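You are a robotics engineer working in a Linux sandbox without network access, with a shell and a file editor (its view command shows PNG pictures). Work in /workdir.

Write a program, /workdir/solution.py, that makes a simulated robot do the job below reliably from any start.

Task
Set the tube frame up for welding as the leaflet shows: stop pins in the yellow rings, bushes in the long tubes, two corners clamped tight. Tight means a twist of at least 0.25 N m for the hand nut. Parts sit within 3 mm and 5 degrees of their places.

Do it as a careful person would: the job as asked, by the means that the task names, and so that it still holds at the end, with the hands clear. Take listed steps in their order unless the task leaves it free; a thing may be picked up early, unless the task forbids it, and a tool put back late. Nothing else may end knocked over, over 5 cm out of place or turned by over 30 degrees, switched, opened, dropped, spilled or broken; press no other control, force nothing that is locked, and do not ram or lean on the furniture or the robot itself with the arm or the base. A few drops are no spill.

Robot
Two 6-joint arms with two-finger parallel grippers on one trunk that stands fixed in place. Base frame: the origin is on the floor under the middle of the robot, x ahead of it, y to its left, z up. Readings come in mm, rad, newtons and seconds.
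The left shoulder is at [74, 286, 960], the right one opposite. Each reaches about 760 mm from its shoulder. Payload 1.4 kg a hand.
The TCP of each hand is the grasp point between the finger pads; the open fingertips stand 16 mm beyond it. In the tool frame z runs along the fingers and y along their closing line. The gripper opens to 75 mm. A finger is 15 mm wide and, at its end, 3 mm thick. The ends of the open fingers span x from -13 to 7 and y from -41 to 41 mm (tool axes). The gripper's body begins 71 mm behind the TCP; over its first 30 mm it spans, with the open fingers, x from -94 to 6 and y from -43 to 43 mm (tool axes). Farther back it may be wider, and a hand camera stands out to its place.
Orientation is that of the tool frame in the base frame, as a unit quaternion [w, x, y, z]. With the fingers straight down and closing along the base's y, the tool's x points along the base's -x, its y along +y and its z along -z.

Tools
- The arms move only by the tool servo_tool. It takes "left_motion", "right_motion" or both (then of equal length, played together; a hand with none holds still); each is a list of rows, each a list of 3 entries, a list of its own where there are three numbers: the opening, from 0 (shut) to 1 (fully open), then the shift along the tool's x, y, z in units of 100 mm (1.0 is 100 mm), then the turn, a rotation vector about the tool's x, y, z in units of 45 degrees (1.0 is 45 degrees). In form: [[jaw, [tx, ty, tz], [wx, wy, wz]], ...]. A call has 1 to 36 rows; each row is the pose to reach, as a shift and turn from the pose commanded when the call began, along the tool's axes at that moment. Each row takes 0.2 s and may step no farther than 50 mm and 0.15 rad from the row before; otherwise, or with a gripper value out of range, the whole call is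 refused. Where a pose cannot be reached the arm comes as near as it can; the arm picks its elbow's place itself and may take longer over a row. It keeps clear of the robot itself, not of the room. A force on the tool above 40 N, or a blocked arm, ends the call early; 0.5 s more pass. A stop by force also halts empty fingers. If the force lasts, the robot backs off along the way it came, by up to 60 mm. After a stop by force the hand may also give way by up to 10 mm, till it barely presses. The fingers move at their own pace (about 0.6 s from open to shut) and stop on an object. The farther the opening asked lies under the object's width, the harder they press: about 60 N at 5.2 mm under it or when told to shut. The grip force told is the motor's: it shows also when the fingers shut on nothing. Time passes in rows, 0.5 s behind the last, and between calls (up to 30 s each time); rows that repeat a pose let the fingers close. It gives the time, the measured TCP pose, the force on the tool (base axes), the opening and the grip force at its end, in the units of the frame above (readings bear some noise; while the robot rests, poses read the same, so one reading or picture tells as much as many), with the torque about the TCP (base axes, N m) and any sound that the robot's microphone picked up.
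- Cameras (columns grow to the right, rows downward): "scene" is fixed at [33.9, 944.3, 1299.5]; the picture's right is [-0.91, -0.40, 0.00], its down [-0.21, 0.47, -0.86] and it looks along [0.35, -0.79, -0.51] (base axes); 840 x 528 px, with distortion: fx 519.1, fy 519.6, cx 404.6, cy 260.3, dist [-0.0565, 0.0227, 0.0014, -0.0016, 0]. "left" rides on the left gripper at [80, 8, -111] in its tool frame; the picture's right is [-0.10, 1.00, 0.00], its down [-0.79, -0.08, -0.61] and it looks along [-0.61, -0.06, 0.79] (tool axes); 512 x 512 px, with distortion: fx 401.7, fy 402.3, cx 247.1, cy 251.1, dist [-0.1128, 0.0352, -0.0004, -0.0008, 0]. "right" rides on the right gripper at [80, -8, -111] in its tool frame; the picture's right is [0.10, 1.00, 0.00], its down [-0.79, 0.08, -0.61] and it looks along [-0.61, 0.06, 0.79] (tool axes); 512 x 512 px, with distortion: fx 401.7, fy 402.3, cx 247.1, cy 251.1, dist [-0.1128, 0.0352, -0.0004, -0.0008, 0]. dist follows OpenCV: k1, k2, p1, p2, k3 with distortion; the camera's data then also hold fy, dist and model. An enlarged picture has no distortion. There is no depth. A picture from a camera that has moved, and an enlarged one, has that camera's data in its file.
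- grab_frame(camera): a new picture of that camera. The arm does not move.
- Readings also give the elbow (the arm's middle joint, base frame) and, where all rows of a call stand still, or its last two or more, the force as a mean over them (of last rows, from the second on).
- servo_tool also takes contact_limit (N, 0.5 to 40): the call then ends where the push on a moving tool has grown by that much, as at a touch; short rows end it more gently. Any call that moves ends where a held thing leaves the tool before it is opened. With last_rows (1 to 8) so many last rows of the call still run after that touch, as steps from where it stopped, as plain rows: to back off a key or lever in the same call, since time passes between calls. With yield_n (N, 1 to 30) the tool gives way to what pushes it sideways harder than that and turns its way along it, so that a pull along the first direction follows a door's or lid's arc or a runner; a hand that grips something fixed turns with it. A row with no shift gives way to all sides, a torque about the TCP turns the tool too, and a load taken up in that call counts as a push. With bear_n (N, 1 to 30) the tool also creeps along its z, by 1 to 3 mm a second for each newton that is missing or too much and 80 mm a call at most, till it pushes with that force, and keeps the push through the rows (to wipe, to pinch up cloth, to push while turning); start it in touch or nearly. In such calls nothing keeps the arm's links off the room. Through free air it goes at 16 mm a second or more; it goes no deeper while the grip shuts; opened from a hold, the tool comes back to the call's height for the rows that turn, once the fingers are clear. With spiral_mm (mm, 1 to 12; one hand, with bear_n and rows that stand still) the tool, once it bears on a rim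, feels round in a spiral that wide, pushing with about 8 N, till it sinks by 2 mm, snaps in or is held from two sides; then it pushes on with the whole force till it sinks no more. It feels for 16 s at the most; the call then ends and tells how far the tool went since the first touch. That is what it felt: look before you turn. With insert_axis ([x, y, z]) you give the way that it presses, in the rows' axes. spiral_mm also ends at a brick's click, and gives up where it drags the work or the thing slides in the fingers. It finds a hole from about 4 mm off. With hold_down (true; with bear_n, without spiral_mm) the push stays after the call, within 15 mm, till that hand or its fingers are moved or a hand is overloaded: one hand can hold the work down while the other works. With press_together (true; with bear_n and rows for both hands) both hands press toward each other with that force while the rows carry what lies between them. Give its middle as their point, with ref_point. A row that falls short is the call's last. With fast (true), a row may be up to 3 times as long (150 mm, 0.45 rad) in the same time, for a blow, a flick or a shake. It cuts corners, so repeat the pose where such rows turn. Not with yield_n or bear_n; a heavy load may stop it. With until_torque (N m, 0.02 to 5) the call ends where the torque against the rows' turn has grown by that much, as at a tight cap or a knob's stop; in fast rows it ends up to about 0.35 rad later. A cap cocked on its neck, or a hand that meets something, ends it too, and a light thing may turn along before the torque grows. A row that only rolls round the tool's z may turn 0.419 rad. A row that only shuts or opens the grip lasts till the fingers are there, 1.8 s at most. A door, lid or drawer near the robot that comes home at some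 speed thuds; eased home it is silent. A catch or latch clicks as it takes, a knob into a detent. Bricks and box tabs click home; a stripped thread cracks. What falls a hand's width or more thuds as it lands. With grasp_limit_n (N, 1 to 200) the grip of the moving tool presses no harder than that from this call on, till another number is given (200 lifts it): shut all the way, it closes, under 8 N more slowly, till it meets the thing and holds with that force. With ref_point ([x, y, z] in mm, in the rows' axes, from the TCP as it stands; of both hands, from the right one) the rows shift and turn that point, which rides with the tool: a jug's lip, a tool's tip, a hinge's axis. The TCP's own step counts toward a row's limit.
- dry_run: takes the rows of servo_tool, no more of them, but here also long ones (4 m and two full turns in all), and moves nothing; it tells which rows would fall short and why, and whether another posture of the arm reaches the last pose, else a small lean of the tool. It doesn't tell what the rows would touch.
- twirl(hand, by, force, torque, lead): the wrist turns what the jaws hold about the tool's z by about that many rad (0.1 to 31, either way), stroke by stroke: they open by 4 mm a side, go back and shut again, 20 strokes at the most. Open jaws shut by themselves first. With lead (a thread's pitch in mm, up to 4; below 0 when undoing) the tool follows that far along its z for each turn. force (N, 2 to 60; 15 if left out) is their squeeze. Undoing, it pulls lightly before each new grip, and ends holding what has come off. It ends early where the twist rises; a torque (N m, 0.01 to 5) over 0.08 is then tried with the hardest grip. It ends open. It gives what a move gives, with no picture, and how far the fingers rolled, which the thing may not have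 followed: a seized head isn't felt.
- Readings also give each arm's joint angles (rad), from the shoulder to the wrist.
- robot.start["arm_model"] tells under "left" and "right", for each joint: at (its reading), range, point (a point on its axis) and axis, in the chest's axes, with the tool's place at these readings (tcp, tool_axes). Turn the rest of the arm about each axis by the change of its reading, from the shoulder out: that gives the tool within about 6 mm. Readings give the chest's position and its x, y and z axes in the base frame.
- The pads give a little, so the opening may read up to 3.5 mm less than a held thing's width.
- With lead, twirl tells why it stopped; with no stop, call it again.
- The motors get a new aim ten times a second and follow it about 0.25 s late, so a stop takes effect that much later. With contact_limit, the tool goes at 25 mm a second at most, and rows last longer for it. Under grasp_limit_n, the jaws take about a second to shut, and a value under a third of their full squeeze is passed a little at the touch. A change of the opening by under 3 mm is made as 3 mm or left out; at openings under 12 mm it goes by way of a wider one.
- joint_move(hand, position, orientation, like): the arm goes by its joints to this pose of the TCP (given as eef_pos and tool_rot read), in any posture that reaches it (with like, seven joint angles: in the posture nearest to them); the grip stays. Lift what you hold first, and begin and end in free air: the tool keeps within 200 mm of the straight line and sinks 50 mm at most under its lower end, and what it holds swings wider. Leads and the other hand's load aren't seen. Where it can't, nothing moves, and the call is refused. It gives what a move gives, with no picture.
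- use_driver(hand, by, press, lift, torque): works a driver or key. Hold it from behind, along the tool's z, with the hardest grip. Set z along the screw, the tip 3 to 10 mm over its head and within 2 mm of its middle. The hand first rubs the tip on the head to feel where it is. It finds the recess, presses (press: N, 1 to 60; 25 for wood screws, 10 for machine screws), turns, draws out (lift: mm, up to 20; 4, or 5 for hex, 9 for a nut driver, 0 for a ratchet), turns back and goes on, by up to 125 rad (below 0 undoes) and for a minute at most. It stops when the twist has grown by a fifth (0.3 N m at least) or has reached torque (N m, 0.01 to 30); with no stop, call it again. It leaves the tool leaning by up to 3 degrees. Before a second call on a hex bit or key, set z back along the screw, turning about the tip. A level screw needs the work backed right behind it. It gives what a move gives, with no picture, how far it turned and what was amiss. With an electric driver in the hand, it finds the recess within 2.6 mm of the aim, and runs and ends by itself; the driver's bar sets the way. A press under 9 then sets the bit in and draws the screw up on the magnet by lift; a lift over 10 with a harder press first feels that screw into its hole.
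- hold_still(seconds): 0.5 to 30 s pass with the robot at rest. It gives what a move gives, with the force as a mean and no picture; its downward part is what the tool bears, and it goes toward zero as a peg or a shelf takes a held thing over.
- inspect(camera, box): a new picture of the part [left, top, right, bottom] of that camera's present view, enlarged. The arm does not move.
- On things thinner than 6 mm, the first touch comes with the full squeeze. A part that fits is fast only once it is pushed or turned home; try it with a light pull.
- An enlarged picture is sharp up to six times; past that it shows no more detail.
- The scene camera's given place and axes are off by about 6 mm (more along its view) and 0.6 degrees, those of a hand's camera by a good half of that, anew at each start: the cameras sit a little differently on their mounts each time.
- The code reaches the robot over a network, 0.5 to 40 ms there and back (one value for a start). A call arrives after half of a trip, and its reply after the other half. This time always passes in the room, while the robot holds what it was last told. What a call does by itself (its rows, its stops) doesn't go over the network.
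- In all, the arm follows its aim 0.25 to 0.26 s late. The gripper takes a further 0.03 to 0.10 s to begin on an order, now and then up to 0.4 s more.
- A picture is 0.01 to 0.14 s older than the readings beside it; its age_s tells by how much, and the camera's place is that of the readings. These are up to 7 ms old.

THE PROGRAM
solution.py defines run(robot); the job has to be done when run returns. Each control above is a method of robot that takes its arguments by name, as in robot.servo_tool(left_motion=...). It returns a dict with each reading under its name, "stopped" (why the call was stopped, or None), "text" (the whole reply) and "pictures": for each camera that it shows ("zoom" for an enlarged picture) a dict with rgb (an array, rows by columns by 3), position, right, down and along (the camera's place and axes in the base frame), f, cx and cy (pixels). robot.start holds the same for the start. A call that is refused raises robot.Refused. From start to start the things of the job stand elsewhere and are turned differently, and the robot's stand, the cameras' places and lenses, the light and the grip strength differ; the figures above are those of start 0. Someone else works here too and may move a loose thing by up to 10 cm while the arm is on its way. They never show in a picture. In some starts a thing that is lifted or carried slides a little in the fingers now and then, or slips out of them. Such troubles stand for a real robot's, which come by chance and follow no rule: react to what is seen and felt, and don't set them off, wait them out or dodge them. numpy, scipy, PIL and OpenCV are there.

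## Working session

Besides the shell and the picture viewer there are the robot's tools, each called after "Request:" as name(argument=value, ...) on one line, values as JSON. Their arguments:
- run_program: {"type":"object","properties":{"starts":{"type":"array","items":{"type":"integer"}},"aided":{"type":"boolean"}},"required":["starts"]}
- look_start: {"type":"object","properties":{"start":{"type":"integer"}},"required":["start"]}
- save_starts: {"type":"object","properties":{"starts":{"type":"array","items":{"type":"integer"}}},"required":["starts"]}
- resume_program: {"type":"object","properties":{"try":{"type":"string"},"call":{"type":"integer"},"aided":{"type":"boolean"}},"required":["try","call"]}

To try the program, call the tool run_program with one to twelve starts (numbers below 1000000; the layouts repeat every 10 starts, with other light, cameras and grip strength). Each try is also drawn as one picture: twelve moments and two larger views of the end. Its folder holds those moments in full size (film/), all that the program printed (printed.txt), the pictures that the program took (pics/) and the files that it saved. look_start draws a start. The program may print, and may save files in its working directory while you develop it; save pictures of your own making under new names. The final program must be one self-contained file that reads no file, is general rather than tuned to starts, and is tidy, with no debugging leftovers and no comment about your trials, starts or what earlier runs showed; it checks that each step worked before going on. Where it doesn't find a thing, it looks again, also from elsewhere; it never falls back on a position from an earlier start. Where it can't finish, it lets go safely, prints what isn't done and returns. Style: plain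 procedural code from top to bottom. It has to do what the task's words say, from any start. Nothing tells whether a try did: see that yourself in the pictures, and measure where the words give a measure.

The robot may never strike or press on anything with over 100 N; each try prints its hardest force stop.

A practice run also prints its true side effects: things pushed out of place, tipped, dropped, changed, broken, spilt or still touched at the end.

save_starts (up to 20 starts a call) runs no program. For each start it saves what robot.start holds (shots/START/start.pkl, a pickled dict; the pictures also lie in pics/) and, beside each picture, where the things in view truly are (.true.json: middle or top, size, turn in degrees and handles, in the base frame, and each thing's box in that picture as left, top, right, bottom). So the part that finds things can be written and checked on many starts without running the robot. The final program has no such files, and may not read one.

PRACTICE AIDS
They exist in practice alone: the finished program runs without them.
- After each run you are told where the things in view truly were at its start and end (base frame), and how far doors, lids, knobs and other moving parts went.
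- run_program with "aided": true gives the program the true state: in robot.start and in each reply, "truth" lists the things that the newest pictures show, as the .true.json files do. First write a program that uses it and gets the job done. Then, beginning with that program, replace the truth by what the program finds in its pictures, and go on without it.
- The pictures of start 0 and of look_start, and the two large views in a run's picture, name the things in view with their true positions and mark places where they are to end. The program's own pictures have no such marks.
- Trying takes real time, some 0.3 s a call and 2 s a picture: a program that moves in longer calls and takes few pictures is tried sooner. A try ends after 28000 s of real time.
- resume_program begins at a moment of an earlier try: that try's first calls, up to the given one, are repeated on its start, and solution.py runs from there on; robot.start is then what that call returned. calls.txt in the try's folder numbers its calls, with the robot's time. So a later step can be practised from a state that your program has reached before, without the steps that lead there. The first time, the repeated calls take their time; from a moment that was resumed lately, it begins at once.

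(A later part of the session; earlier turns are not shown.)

```bash
cd /workdir && sed -n 258,300p src/p9*.py && cat src/p7*.py
```

```text
        play(hand, np.linspace(arm['command'], pressing(hand, [arm['read']], PAD, -2 * Z)[0], 7)[1:])
    elif span_of(arm['held']['kind']) or arm['held']['kind'] == 'nut':
        relax(hand)
    bear(hand, -1)
    arm['held'] = None
    set_jaw(hand, opening)
    if on_edge:
        glide(hand, [tool_now(hand) @ shift(-32 * Z)])
    rise(hand, 45)


def put(move):
    """Bring the held part to its place, let it go and see that it is there."""
    hand = move['hand']
    arm = STATE[hand]
    thing, kind = arm['held'], arm['held']['kind']
    depth = depth_of(kind, move)
    left = shift(between_mitres(move['place'])) @ move['left'] if depth and 'tube' in kind else move['left']
    travel(hand, hover(hand, left @ inverse(arm['grip']), hand_points(hand), depth + 25))
    view = look(hand)
    if not move['grasp']['rough'] and feel_grip(hand, view) < 0.2 - 0.05 * STATE['setbacks'] and move['final']:
        raise RuntimeError(f'a {kind} has turned in the fingers')
    if depth:
        insert(hand, left, as_arm_sees(view), depth)
    else:
        lay(hand, move, as_arm_sees(view) @ left @ inverse(arm['grip']))
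    thing['T'] = move['place'].copy()
    if kind == 'nut':
        thing['T'][:3, :3] = spin(Z, yaw_of(tool_now(hand) @ arm['grip']))[:3, :3]
    let_go(hand, move['grasp']['width'] + 2 * move['gaps'][1])
    score, T = spot_again(look(hand), thing)
    say('PUT', kind, score, step_of(inverse(thing['T']) @ T)[3:] / DEG, T[:3, 3] - thing['T'][:3, 3])  # DBG
    if score < (0.7 if move['grasp']['rough'] else 0.45):
        raise RuntimeError(f'a {kind} is not where it was left')
    if not depth or span_of(kind):
        thing['T'] = shift((thing['T'][2, 3] - T[2, 3]) * Z) @ T
    thing['placed'] = move['final']


def drag(plan):
    """Hook the shut fingers behind the part and draw it along."""
    hand, thing, stroke, weight = plan['hand'], plan['thing'], plan['stroke'], WEIGHTS[plan['thing']['kind']]
    end = drawn(thing['T'], plan['touch'], plan['way'])[-1]


# ---------------------------------------------------------------- moving the arms

def note(reply):
    """Keep the readings, with those of the joints and of the tool merged into one set of joint angles."""
    for hand in SIDE:
        q = np.array(reply[hand + '_joint angles'])[[0, 1, 3, 4, 5, 6]]
        if hand == 'left':
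            q = q * [-1, 1, 1, 1, -1, -1] + [0, 0, 0, 0, np.pi, 0]
        tool = shift(reply[hand + '_eef_pos'])
        tool[:3, :3] = Rotation.from_quat(np.roll(reply[hand + '_tool_rot'], -1)).as_matrix()
        noise = np.array([0.2, 0.2, 0.2, 0.001, 0.001, 0.001]) / 0.0007
        miss, effect = step_of(inverse(shoulder(hand) @ chain(q)[-1]) @ tool) / noise, slopes(q) / noise[:, None]
        STATE[hand].update(read=q + np.linalg.solve(effect.T @ effect + np.eye(6), effect.T @ miss),
                           width=reply[hand + '_width'], torque=np.array(reply[hand + '_ft_torque']))


def drive(hand):
    return np.tanh((STATE[hand]['command'] - STATE[hand]['read']) / 0.003)


def tool_now(hand):
    return true_tool(hand, STATE[hand]['read'], drive(hand))


def jump(hand, q):
    """Go to q by the joints. After a stop this also makes the arm's command known again."""
    q = within_range(q)
    T = shoulder(hand) @ chain(q)[-1]
    note(STATE['robot'].joint_move(hand=hand, position=T[:3, 3].tolist(),
                                   orientation=np.roll(Rotation.from_matrix(T[:3, :3]).as_quat(), 1).tolist()))
    STATE[hand].update(command=q, lost=False)


def play(hand, commands, **limits):
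    """Send one row for each set of joint angles. A stop is an error unless limits asked for one."""
    arm, commands = STATE[hand], within_range(commands)
    steps = step_of(inverse(chain(arm['command'])[-1]) @ chain(commands)[-1])
    rows = [[arm['jaw'] / 75, (step[:3] / 100).tolist(), (step[3:] / (45 * DEG)).tolist()] for step in steps]
    reply = STATE['robot'].servo_tool(**{hand + '_motion': rows}, **limits)
    note(reply)
    log_move(hand, commands, reply)  # DBG
    arm['command'] = commands[-1]
    if reply['stopped']:
        arm.update(command=arm['read'], lost=True)
        if not limits:
            raise RuntimeError(f"the {hand} arm stopped: {reply['stopped']}")
    return reply['stopped']


def set_jaw(hand, opening):
    STATE[hand]['jaw'] = min(opening, 75)
    play(hand, np.array([STATE[hand]['command']] * 2))


def steer(hand, path, pace=1.0, **limits):
    """Make the motors follow the path, starting and ending gently. The command leads each of them by what it
    lately lagged in that direction. Gives the way in which each joint moved last."""
    arm = STATE[hand]
    last, way, commands = arm['read'], np.zeros(6), [arm['command']]
    for q in path:
        moved = abs(q - last) > 0.25 * DEG
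        way, last = np.where(moved, np.sign(q - last), way), np.where(moved, q, last)
        commands.append(q + np.select([way > 0, way < 0], arm['leads'], arm['command'] - arm['read']))
    commands = within_range(commands)
    tools = chain(commands)[-1]
    steps = step_of(inverse(tools[:-1]) @ tools[1:])
    efforts = np.max([length(steps[:, :3]) / 44, length(steps[:, 3:]) / 0.135,
                      abs(np.diff(commands, axis=0)).max(1) / 0.16], 0)
    ends = np.r_[0, np.cumsum(efforts / pace + 1e-9)]
    pieces = int(ends[-1] / min(30, 19 / pace)) + 1
    count = int(ends[-1] / pieces) + 4
    speeds = np.minimum(1, np.minimum(np.arange(1, count + 1) / 2, np.arange(count, 0, -1) / 4))
    for piece in range(pieces):
        at = (piece + np.cumsum(speeds) / speeds.sum()) * ends[-1] / pieces
        if play(hand, np.stack([np.interp(at, ends, column) for column in commands.T], 1), **limits):
            break
    return way


def settle(hand):
    """Wait while the arm lags more than it should and still moves, as it does after it was stretched far."""
    arm = STATE[hand]
    for _ in range(3):
        before, lag = arm['read'], arm['command'] - arm['read']
        if abs(lag - lag.clip(arm['leads'][1], arm['leads'][0])).max() < 0.5 * DEG:
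            return
        play(hand, arm['command'][None])
        say('  settled', (lag - lag.clip(arm['leads'][1], arm['leads'][0])) / DEG, (arm['read'] - before) / DEG)  # DBG
        if abs(arm['read'] - before).max() < 0.15 * DEG:
            return


def learn_leads(hand, way, share, spill):
    """After a move through free air, take up a share of the lag that was not foreseen; spill is the share that
    goes to the other direction, as after a change of place or load."""
    arm = STATE[hand]
    settle(hand)
    news = np.select([way > 0, way < 0], arm['command'] - arm['read'] - arm['leads']).clip(-2 * DEG, 2 * DEG)
    arm['leads'] = arm['leads'] + news * np.where([way > 0, way < 0], share, spill)
    half = np.clip((arm['leads'][0] - arm['leads'][1]) / 2, 0.5 * FRICTION_LAG, 1.5 * FRICTION_LAG)
    arm['leads'] = np.where([way < 0, way > 0], arm['leads'][::-1] + [2 * half, -2 * half], arm['leads'])


def line(start, end):
    step = step_of(inverse(start) @ end)
    return start @ pose_of(np.linspace(0, 1, int(length(step * [1, 1, 1, 100, 100, 100])) + 3)[1:, None] * step)


def glide(hand, stations, pace=0.25, point=10 * Z, **limits):
    """Move straight through the stations. A joint with next to no way to go would stick, so it is left where it
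    is. The others make up for it, and for any that is at its end, at the given point of the tool."""
    arm, stations = STATE[hand], [tool_now(hand), *stations]
    poses = np.concatenate([line(start, end) for start, end in zip(stations, stations[1:])])
    path = joints_for(hand, poses, drive(hand))
    moving = abs(path - arm['read']).max(0) > 0.7 * DEG
    if not moving.any():
        return np.zeros(6)
    way = np.where(moving, np.sign(path[-1] - arm['read']), drive(hand))
    wanted, weights = np.where(moving, path, arm['read']), np.array([1, 1, 1, 30, 30, 30])
    path = np.where(moving, within_range(wanted), wanted)
    for q, pose, free in zip(path, poses, moving & (path == wanted)):
        for _ in range(1 if (free == moving).all() else 3):
            miss = step_of(inverse(true_tool(hand, q, way) @ shift(point)) @ pose @ shift(point)) * weights
            effect = slopes(q)
            effect[:3] += np.cross(effect[3:].T, point).T
            effect *= weights[:, None] * free
            q += np.linalg.solve(effect.T @ effect + 400 * np.eye(6), effect.T @ miss)
    return steer(hand, path, pace, **limits)


def levers(hand, q, point):
    """How the point of the tool moves with each joint, per rad."""
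    effect = slopes(q)
    return true_tool(hand, q)[:3, :3] @ (effect[:3] + np.cross(effect[3:].T, point).T)


def pressing(hand, path, point, force):
    """The path with each joint so far ahead that the point of the tool pushes with the force, in newtons."""
    return np.array([q + force @ levers(hand, q, point) / STIFFNESS for q in path])


def relax(hand):
    """Stop pushing on whatever the hand touches."""
    arm = STATE[hand]
    play(hand, np.linspace(arm['command'], arm['read'] + arm['leads'].mean(0), 5)[1:])


def gap_between(goal, tool, point):
    return carry(goal, [point])[0] - carry(tool, [point])[0]


def gap_to(hand, goal, point):
    return gap_between(goal, tool_now(hand), point)


def trim(hand, goal, point, tolerance, span=0, slant=Z):
    """Bring the point of the tool to its place in the goal pose by small moves of elbow and wrist, which stick least.
    tolerance is (across, along slant); a wrong turn about the vertical counts as it does at the distance span."""
    arm = STATE[hand]
    for _ in range(7):
        now, miss = tool_now(hand), gap_to(hand, goal, point)
        angle = step_of(goal @ inverse(now))[5]
        miss = np.r_[miss - slant * np.clip(miss[2], -tolerance[1], tolerance[1]), span * angle]
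        say('  trim', miss, (arm['command'] - arm['read']) / DEG)  # DBG
        if length(miss) < tolerance[0]:
            return
        effect = np.vstack([levers(hand, arm['read'], point), span * now[2, :3] @ slopes(arm['read'])[3:]])
        effect *= [0, 0, abs(miss[2]) > 0.3, 1, 1, span > 0]
        change = np.linalg.solve(effect.T @ effect + 200 * np.eye(6), effect.T @ miss).clip(-2 * DEG, 2 * DEG)
        change *= abs(change) * length(effect.T) > 0.4
        if not change.any():
            return
        slack = np.select([change > 0, change < 0], arm['leads'] - arm['command'] + arm['read'])
        play(hand, (arm['command'] + 0.8 * change + 0.55 * slack * (slack * change > 0))[None])


def shove(hand, goal, point, span, weight):
    """Slide what the hand grips until the point of the tool is at its place in the goal pose. The hand takes some
    of the weight, pushes and twists harder step by step, and eases off as the part yields. The links give a little."""
    arm, twist, way = STATE[hand], 0.0, 0.0
    former_gap, former_angle = gap_to(hand, goal, point) * [1, 1, 0], step_of(goal @ inverse(tool_now(hand)))[5]
    force = 0.15 * weight * former_gap / max(1.5, length(former_gap))
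    for _ in range(22):
        now, q = tool_now(hand), arm['read']
        gap, angle = gap_to(hand, goal, point) * [1, 1, 0], step_of(goal @ inverse(now))[5]
        miss = gap + 0.25 * force
        say('  shove', miss[:2], angle / DEG, force, twist, (arm['command'] - q) / DEG, gap_to(hand, goal, point)[2])  # DBG
        if length(np.r_[miss, span * angle]) < 0.55 or length(force) > 1.5 + 0.6 * weight:
            return
        force, heading = force + 0.28 * (gap - former_gap), unit(miss)
        force = 0.7 * force + 0.3 * max(force @ heading, 0) * heading + 0.19 * miss / max(1, length(miss) / 2.5)
        twist += 7000 * (np.clip(angle, -0.03, 0.03) + angle - former_angle)
        former_gap, former_angle = gap, angle
        change = joints_for(hand, shift(miss) @ about(carry(now, [point])[0], angle) @ now) - joints_for(hand, now)
        torques = (force + 0.4 * weight * Z) @ levers(hand, q, point) + twist * now[2, :3] @ slopes(q)[3:]
        way = 0.5 * way + 0.4 * np.tanh(change / (0.1 * DEG))
        lead = arm['leads'].mean(0) + way * (arm['leads'][0] - arm['leads'][1]) / 2
        play(hand, (q + torques / STIFFNESS + lead)[None])


def approach(hand, goal, point, tolerance, span=0):
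    learn_leads(hand, glide(hand, [goal], 0.3, point), 0.4, 0.2)
    trim(hand, goal, point, tolerance, span)


def rise(hand, height):
    way = glide(hand, [shift(height * Z) @ tool_now(hand)], 0.4)
    if STATE[hand]['lost']:
        jump(hand, STATE[hand]['read'])
    elif height > 25:
        learn_leads(hand, way, 0.5, 0.4)


def hand_points(hand):
    """Points on the hand and on what it holds, in the tool's frame."""
    arm, held = STATE[hand], STATE[hand]['held']
    points = [BODY, finger_points(max(arm['width'], arm['jaw']), 0)]
    return np.vstack(points + ([carry(arm['grip'], part_points(held['kind']))] if held else []))


def travel(hand, goal, jaw=None):
    """Go to the joint angles in an arch over everything, once the other arm is out of the way."""
    arm, other = STATE[hand], STATE[[name for name in SIDE if name != hand][0]]
    if not other['parked']:
        park(other['name'])
    jaw = arm['jaw'] if jaw is None else min(jaw, 75)
    if overlap(height_map(STATE['things']), tool_now(hand), finger_points(0, arm['width'] / 2), 5) < 0:
        arm['jaw'] = jaw
    heights, points = widen(height_map(STATE['things'], [arm['held']]), 18).clip(TALLEST - 5), hand_points(hand)
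    share = np.linspace(0, 1, 61)[:, None]
    tools = true_tool(hand, arm['read'] + share * (goal - arm['read']))
    inward = (arm_base(hand, arm['errors'])[:3, 3] - tools[:, :3, 3]) * [1, 1, 0]
    routes = []
    for pull in (0, -50, 40, 90, 150):
        pulled = shift(inward / length(inward)[:, None] * pull * np.sin(np.pi * share)) @ tools
        lift = overlap(heights, pulled, points, 15).clip(0)
        lift = np.minimum(np.maximum.accumulate(lift), np.maximum.accumulate(lift[::-1])[::-1])
        way = np.r_[0, np.cumsum(length(np.diff(pulled[:, :3, 3], axis=0)))]
        lift = np.maximum(0, (lift - 0.8 * np.maximum(0, abs(way - way[:, None]) - 10)).max(1))
        over = shift(lift[:, None] * Z) @ pulled
        path = joints_for(hand, np.concatenate([line(tools[0], over[0]), over, line(over[-1], tools[-1])]))
        reached = true_tool(hand, within_range(joints_for(hand, over)))
        faults = overlap(heights, reached, points, 10).clip(0) + crowding(hand, reached)
        routes.append((lift.max() + 0.5 * abs(pull) + 20 * faults.max(), path))
    path = min(routes, key=lambda route: route[0])[1]
    arm['parked'] = False
    way = steer(hand, path + np.linspace(0, 1, len(path))[:, None] * (goal - path[-1]), 0.7 if arm['held'] else 1.0)
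    if abs(arm['command'] - arm['read']).max() > 5 * DEG:
        jump(hand, goal)
    else:
        learn_leads(hand, way, 0.5, 0.4)
    if arm['jaw'] != jaw:
        set_jaw(hand, jaw)


def polar(hand, degrees, radius, height, tilt):
    """Joint angles for a hand that points outward from its shoulder, turned by the degrees to its own side."""
    return unchain(spin(Z, degrees * DEG * SIDE[hand]) @ downward([radius, 0, height - 960], 0, tilt * DEG))


def park(hand):
    travel(hand, polar(hand, 55, 270, 1000, 3))
    STATE[hand]['parked'] = True
```

```bash
cd /workdir && cat src/p0*.py src/p1*.py src/p2*.py
```

```text
"""Set a tube frame up for welding on a hole plate, with two soft arms and their hand cameras.

Lengths are in mm, angles in rad unless they are named degrees, poses are 4 x 4 matrices.
The world frame lies in the middle of the plate's top, x away from the robot, y along the plate.
"""
import functools
import itertools

import cv2
import numpy as np
from scipy.optimize import least_squares
from scipy.spatial.transform import Rotation

DEG = np.pi / 180
X, Y, Z = np.eye(3)
STATE = {}


# ---------------------------------------------------------------- poses

def turn(vector):
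    vector = np.asarray(vector, float)
    T = np.tile(np.eye(4), vector.shape[:-1] + (1, 1))
    T[..., :3, :3] = Rotation.from_rotvec(vector.reshape(-1, 3)).as_matrix().reshape(vector.shape + (3,))
    return T


def spin(axis, angle):
    return turn(np.multiply.outer(angle, axis))


def shift(vector):
    vector = np.asarray(vector, float)
    T = np.tile(np.eye(4), vector.shape[:-1] + (1, 1))
    T[..., :3, 3] = vector
    return T


def inverse(T):
    return np.linalg.inv(T)


def carry(T, points):
    return np.asarray(points, float) @ np.swapaxes(T[..., :3, :3], -1, -2) + T[..., None, :3, 3]


def pose_of(step):
    return shift(step[..., :3]) @ turn(step[..., 3:])


def step_of(T):
    rotation = Rotation.from_matrix(T[..., :3, :3].reshape(-1, 3, 3)).as_rotvec()
    return np.concatenate([T[..., :3, 3], rotation.reshape(T.shape[:-2] + (3,))], -1)


def length(vectors):
    return np.linalg.norm(vectors, axis=-1)


def unit(vector):
    return vector / (length(vector) + 1e-9)


def yaw_of(T):
    return np.arctan2(T[1, 0], T[0, 0])


def about(place, angle):
    """The turn about the vertical through the place."""
    return shift(place) @ spin(Z, angle) @ shift(-place)


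def downward(place, yaw, lean=0.0):
    """Tool pose with the fingers down, leaning towards the direction yaw, the camera behind them."""
    return shift(place) @ spin(Z, yaw) @ spin(Y, np.pi - lean)


# ---------------------------------------------------------------- the arm's model

SIDE = {'left': 1, 'right': -1}
LOWEST = np.array([-2.58, -1.535, 0.26, -1.535, 0.035, -2.059])
HIGHEST = np.array([2.58, 2.059, 3.054, 1.535, 3.106, 2.059])
UPPER_ARM, FOREARM, ELBOW_CRANK = 264.0, np.hypot(245, 60), np.arctan2(60, 245)
STIFFNESS = np.array([80e3, 80e3, 80e3, 10e3, 10e3, 10e3])
FRICTION_LAG = np.array([0.2, 0.7, 0.38, 0.25, 0.38, 0.33]) * DEG
MOUNT = {'left': pose_of(np.array([80, 8, -111, -0.4962, -0.5473, 1.6018])),
         'right': pose_of(np.array([80, -8, -111, -0.5333, -0.4835, 1.4155]))}
# Rows: joint offsets, sag per N m, play along the drive, play under weight, camera mount, shoulder.
ERROR_MEAN = np.array([[0, .8, 0, 1.4, 0, 0], [0, .05, -.02, .44, .11, 0], [-.18, -.05, -.02, -.02, -.05, -.02],
                       [0, 0, 0, .1, .16, 0], [0, 0, 0, 0, 0, 0], [0, 0, 0, 0, -.9, 0]]) * DEG
ERROR_SPREAD = np.array([[.01, .8, .8, 3, 1.5, 4], [0, .05, .05, .25, .2, 0], [.08, .06, .05, .05, .05, .05],
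                         [0, 0, 0, .15, .15, 0], [2.2 / DEG, 2.2 / DEG, 4.5 / DEG, .3, .3, .3],
                         [30 / DEG, 30 / DEG, 30 / DEG, .3, .35, 8]]) * DEG


def shoulder(hand):
    return shift([60, 300 * SIDE[hand], 960])


def chain(q):
    """The frames behind the joints 2 to 5, and the tool's, seen from the shoulder."""
    upper = spin(Z, q[..., 0]) @ shift([20, 0, 0]) @ spin(Y, q[..., 1])
    fore = upper @ shift([0, 0, UPPER_ARM]) @ spin(Y, q[..., 2] - np.pi / 2)
    pitch = fore @ shift([245, 0, 60]) @ spin(Y, q[..., 3] - np.pi / 2)
    wrist = pitch @ shift([0, 0, -74]) @ spin(X, np.pi / 2 - q[..., 4])
    return upper, fore, pitch, wrist, wrist @ spin(Z, -q[..., 5]) @ spin(Y, np.pi) @ shift([44, 0, 166.3])


def unchain(T):
    """Joint angles for tool poses seen from the shoulder; beyond reach the elbow comes out straight."""
    x, y, z = T[..., :3, 0], T[..., :3, 1], T[..., :3, 2]
    wrist = T[..., :3, 3] - 44 * x - 166.3 * z
    q1 = np.arctan2(wrist[..., 1], wrist[..., 0])
    c, s = np.cos(q1), np.sin(q1)
    pitch = np.arctan2(z[..., 0] * c + z[..., 1] * s, -z[..., 2])
    q5 = np.arccos(np.clip(z[..., 1] * c - z[..., 0] * s, -1, 1))
    axis = np.stack([np.cos(pitch) * c, np.cos(pitch) * s, np.sin(pitch)], -1)
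    q6 = np.arctan2((y * axis).sum(-1), -(x * axis).sum(-1))
    out, up = length(wrist[..., :2]) - 20 - 74 * np.sin(pitch), wrist[..., 2] + 74 * np.cos(pitch)
    bend = np.arccos(np.clip((out ** 2 + up ** 2 - UPPER_ARM ** 2 - FOREARM ** 2) / (2 * UPPER_ARM * FOREARM), -1, 1))
    q2 = np.arctan2(out, up) - np.arctan2(FOREARM * np.sin(bend), UPPER_ARM + FOREARM * np.cos(bend))
    q3 = bend + ELBOW_CRANK
    return np.stack([q1, q2, q3, np.pi - pitch - q2 - q3, q5, q6], -1)


def weight_torques(q):
    """What the arm's own weight puts on each joint, less its usual value, in N m."""
    frames = chain(q)
    a, b, c, d, _ = (T[..., :3, 3] for T in frames)
    masses = [(1, (a + b) / 2, 1.0), (2, b, 0.5), (2, (b + c) / 2, 0.7), (3, c, 0.4), (4, d, 0.4),
              (4, d + 70 * frames[4][..., :3, 2], 0.7)]
    torques = np.zeros(q.shape) - [0, 10, 4.7, 0, 0, 0]
    for joint, T in enumerate(frames[:4], 1):
        axis = T[..., :3, 1] if joint < 4 else -T[..., :3, 0]
        for link, middle, kg in masses:
            if link >= joint:
                torques[..., joint] += (np.cross(middle - T[..., :3, 3], -9.81e-3 * kg * Z) * axis).sum(-1)
    return torques


def joint_errors(errors, torques, drive):
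    return errors[0] + errors[1] * torques + errors[2] * drive + errors[3] * np.tanh(torques / 0.1)


def arm_base(hand, errors):
    return STATE['floor'] @ shoulder(hand) @ pose_of(errors[5])


def true_tool(hand, q, drive=0.0):
    """Where the tool truly is when the motors read q; drive is the way each motor last pushed."""
    errors = STATE[hand]['errors']
    return arm_base(hand, errors) @ chain(q + joint_errors(errors, weight_torques(q), drive))[-1]


def joints_for(hand, T, drive=0.0):
    errors = STATE[hand]['errors']
    q = unchain(inverse(arm_base(hand, errors)) @ T)
    return q - joint_errors(errors, weight_torques(q - errors[0]), drive)


def within_range(q):
    """The nearest joint angles that may be commanded; a straight elbow would read as a great force."""
    return np.clip(q, np.maximum(LOWEST + 0.01, [-9, -9, ELBOW_CRANK + 0.22, -9, -9, -9]), HIGHEST - 0.01)


def crowding(hand, T):
    """By how much the hand's camera comes too near to the arm's own shoulder."""
    camera = T[..., :3, 3] + T[..., :3, :3] @ [95, 0, -125]
    return np.maximum(0, 100 - length(camera[..., :2] - arm_base(hand, STATE[hand]['errors'])[:2, 3]))


def strain(hand, T):
    """What a tool pose costs: nothing well within the joints' ranges, more towards their ends, infinite beyond."""
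    errors = STATE[hand]['errors']
    q = unchain(inverse(arm_base(hand, errors)) @ T) - errors[0]
    slack = np.minimum(np.minimum(q - LOWEST, HIGHEST - q).min(-1), (q[..., 2] - ELBOW_CRANK - 0.16) / 2.5)
    return np.where((slack > 0.06) & (crowding(hand, T) == 0), (np.maximum(0, 0.22 - slack) / 0.12) ** 2, np.inf)


def slopes(q):
    """How the tool moves along and about its own axes with each joint."""
    return step_of(inverse(chain(q)[-1]) @ chain(q + 1e-5 * np.eye(6))[-1]).T / 1e-5


def mount(hand):
    return MOUNT[hand] @ pose_of(STATE[hand]['errors'][4])


# ---------------------------------------------------------------- shapes

TABLE = -34.0
TALLEST = TABLE + 41
GRID = np.array([(x, y, 0) for x in range(-100, 101, 50) for y in range(-150, 151, 50)], float)
RINGED = np.array([(abs(x), abs(y)) in ((50, 150), (100, 100)) for x, y, _ in GRID])
STUDS = np.array([(50, -100, 0), (-50, 100, 0)], float)
STUD_TOP, PITCH = 60.0, 1.5
BRIGHT, STEEL = np.ones(3) / 3, np.zeros(3)


def circle(radius, z, count=32):
    angle = np.arange(count) * 2 * np.pi / count
    return np.stack([radius * np.cos(angle), radius * np.sin(angle), np.full(count, float(z))], 1)


def lathe(*profile):
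    return np.vstack([circle(radius, z) for radius, z in profile])


def box(xs, ys, zs):
    return np.array(list(itertools.product(xs, ys, zs)), float)


def tube_shape(half, holed):
    """A mitred square tube along x, its long side towards +y. Faces run anticlockwise seen from outside."""
    top = np.array([(half, 12.5, 12.5), (-half, 12.5, 12.5), (25 - half, -12.5, 12.5), (half - 25, -12.5, 12.5)])
    bottom = top * [1, 1, -1]
    faces = [(top, Z), (np.array([top[1], top[0], bottom[0], bottom[1]]), Y),
             (np.array([top[3], top[2], bottom[2], bottom[3]]), -Y)]
    faces += [(circle(8, 12.5)[::-1], Z)] * holed
    return dict(solids=[np.vstack([top, bottom])], faces=faces, tint=STEEL, hue=None, period=360,
                rests=[(0, 12.5), (90, 12.5), (-90, 12.5)])


def nut_solids():
    lobe = lathe((8, -0.8), (8, 13), (7, 14)) + [13, 0, 0]
    return [lathe((11, -15), (11, -1)), lathe((18.3, -1), (18.3, 13), (12, 15))] + list(
        carry(spin(Z, np.arange(6) * np.pi / 3), lobe))


def leaflet_shape():
    edge, rise = box((0,), (-211, 211), (0,)), np.array([150, 0, 260])
    strips = [np.vstack([edge + rise * k / 20, edge + rise * (k + 1) / 20]) for k in range(20)]
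    return dict(solids=strips, seen=[np.vstack([edge, edge + rise])], faces=[], tint=BRIGHT, period=360, rests=[(0, 6)])


# solids are convex; tint weighs the colours so that the part stands out from its surroundings; faces are brighter
# than what borders them when they look up; rests are (roll in degrees, height of the origin); period is the turn,
# in degrees, after which the upright part looks the same; shank is the length that sinks into a hole.
SHAPES = {
    'pin': dict(solids=[lathe((6.4, -20.5), (7.85, -18), (7.85, -1.5)), lathe((12, -1.5), (12, 16.5), (9.5, 20.5))],
                faces=[(circle(9.5, 20.5), Z), (circle(6.4, -20.5), -Z)], tint=STEEL, hue=None, period=0, shank=19,
                rests=[(0, 20.5), (90, 12), (180, 20.5)]),
    'bush': dict(solids=[lathe((6.4, -19), (7.85, -16.5), (7.85, 4)), lathe((12, 4), (12, 18), (11, 19))],
                 faces=[(circle(4, 19)[::-1], Z)], tint=np.array([.5, .5, -1]), hue=43, period=0, shank=23,
                 rests=[(0, 19), (79, 11), (180, 19)]),
    'washer': dict(solids=[lathe((13, -4.05), (13, 4.05))], tint=STEEL, hue=None, period=0,
                   faces=[(circle(13, 4.05), Z), (circle(5.2, 4.5)[::-1], Z)], rests=[(0, 4.5), (90, 13)]),
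    'bar': dict(solids=[box((-50, 50), (-11, 11), (-7, 7))], faces=[(circle(5.6, 7)[::-1], Z)],
                tint=np.array([1., -1, 0]), hue=22, period=180, rests=[(0, 7), (90, 11)]),
    'nut': dict(solids=nut_solids(), faces=[], tint=np.array([1., -1, 0]), hue=2, period=60,
                rests=[(0, 15), (90, 19.3), (60, 17.1), (180, 15)]),
    'long tube': tube_shape(137, True),
    'short tube': tube_shape(87, False),
    'rack': dict(solids=[box((-117, 117), (-45, 45), (-15, 15))], extras=[box((-137, 137), (-13, 13), (-5,))],
                 faces=[], tint=np.array([-1., 0, 1]), hue=213, period=180, rests=[(0, 15)]),
    'leaflet': leaflet_shape(),
}

# A finger's cross-sections from its tip: tool z, its back edge's x, its thickness. Its front edge lies at x = 7.
FINGER = np.array([(16, -5, 3), (9, -13, 3.5), (1, -20, 5), (-12, -30, 6.5), (-31, -45, 13), (-43, -58, 19),
                   (-52, -75, 23), (-56, -95, 24), (-70, -95, 26)], float)


def finger_solids(width):
    slices = [box((back, 7), (width / 2, width / 2 + thick), (z,)) for z, back, thick in FINGER]
    return [np.vstack(pair) * [1, side, 1] for side in (1, -1) for pair in zip(slices, slices[1:])]
```

View /tmp/m.png

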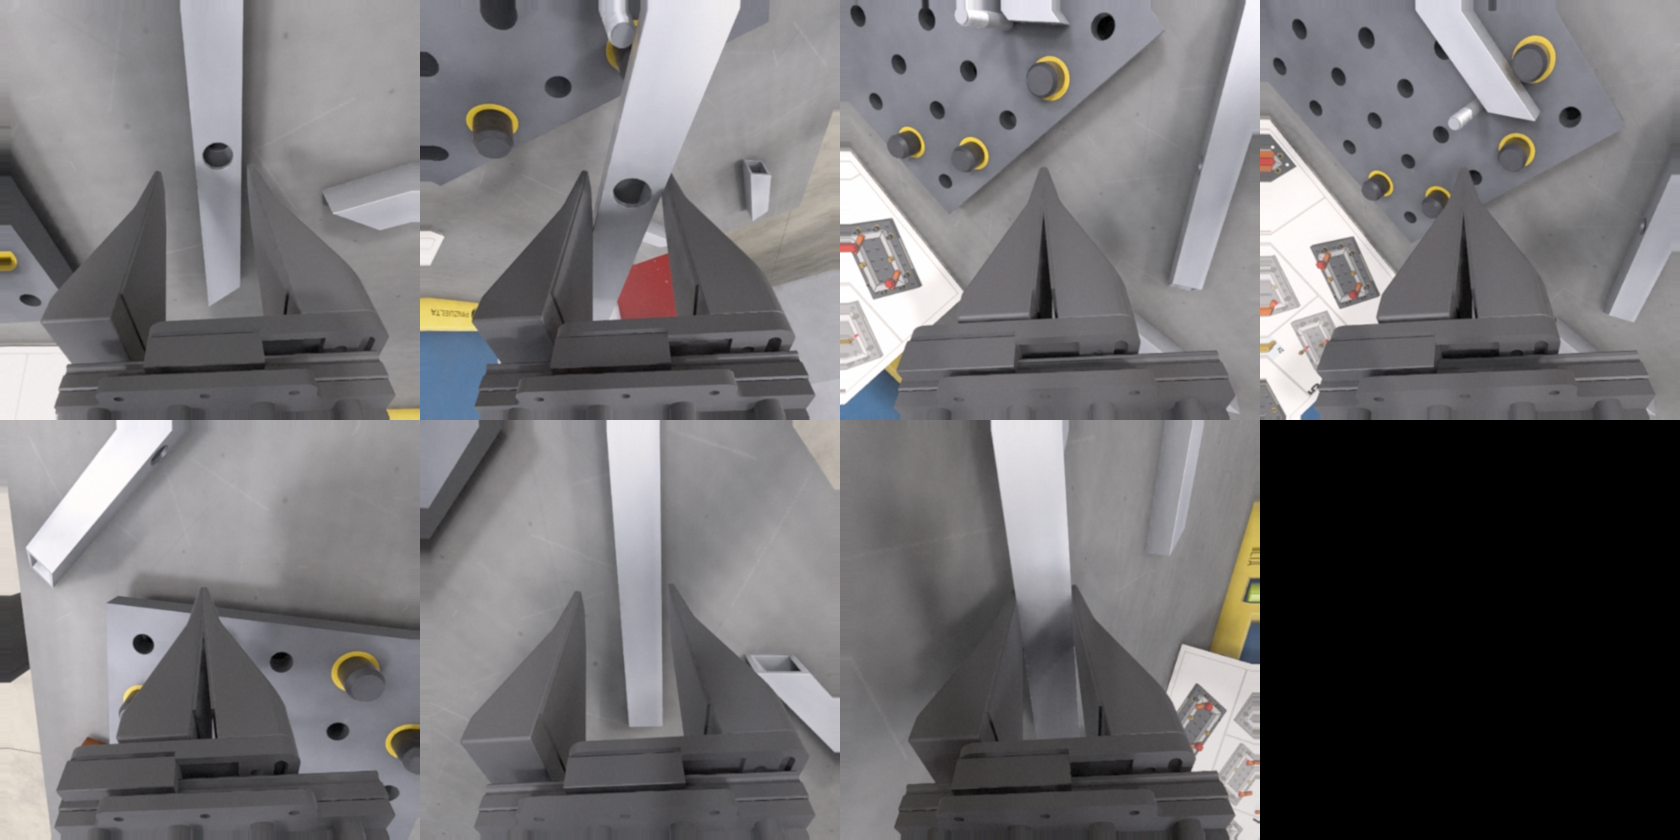

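```bash
cd /workdir && cat v.sh && ./v.sh 29 99 338 358 'xxxx' 230; sed -n 340,358p runs/029_start99/calls.txt | cut -c1-260
```

```text
#!/bin/bash
# v.sh run start lo hi [exclude-regex]
awk -v lo=$3 -v hi=$4 '/^\[/{c=substr($1,2)+0; if(c>=lo&&c<=hi){$2="";$3="";print}}' /workdir/runs/$(printf %03d $1)_start$2/log.txt | grep -v -E "checkpoint|${5:-zzzz}" | sed 's/np.float64//; s/\([0-9]\.[0-9][0-9]\)[0-9]*/\1/g; s/[a-z]* joints allow a turn[^|]*//' | tr -s ' ' | cut -c1-${6:-140}
[341 sight [-0.07 -0.05 0.39 0.03 -0.11 -0.06]
[341 PUT long tube 1.09 [-0. -0. -0.04] [ 3.76 -2.63 -0.12]
[341 MOVE long tube [ 3.34 309.06 -21.5 ] [75.3 0. ] left 4.1 [0/0>-17/-18 gaps [8, 5]]
[343 seen long tube 1.09 [ 0. -0. -0.31] [ 0.31 -1.9 -0.38]
[344 trim [ 1.88 -1.55 0. -0.29] [ 0.01 0.58 0. -0.31 -0.67 0.36]
[345 trim [-2.02 -1.3 -2.55 -0.45] [ 0.06 0.26 1.62 -1.3 -0.62 0.33]
[346 trim [ 1.27 -1.16 3. 0.09] [ 0.05 0.17 0.5 -0.23 0.08 0.15]
[347 trim [-0.62 -1.37 -0.45 -0.02] [ 0.02 0.35 0.36 -0.27 0.42 0.18]
[348 closed 24.8 [ 1.06 0.36 1.44 0.52 -0.05 0.04]
[352 grip -0.0 0.08 [ 0.71 -0.19 0.81 2.7 ]
[352 MISHAP a long tube has turned in the fingers
[353 REPLY | stops so far: 1, the hardest at 40 N | stopped in row 4 (left hand): the force on the tool passed its limit at 40 N (the readings are from after the stop); the commanded pose is now the measured one
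[353 MISHAP the left arm stopped: stopped in row 4 (left hand): the force on the tool passed its limit at 40 N (the readings are from after the stop); the commanded pose is now the measured one
340 576.6 s servo_tool
341 576.7 s grab_frame
342 583.0 s servo_tool
343 583.1 s grab_frame
344 584.7 s servo_tool
345 586.4 s servo_tool
346 587.2 s servo_tool
347 587.9 s servo_tool
348 589.0 s servo_tool
349 591.2 s servo_tool
350 596.8 s servo_tool
351 597.6 s joint_move
352 597.6 s grab_frame
353 599.0 s servo_tool
354 600.4 s servo_tool
355 601.5 s servo_tool
356 603.5 s servo_tool
357 604.3 s joint_move
358 607.7 s servo_tool
```

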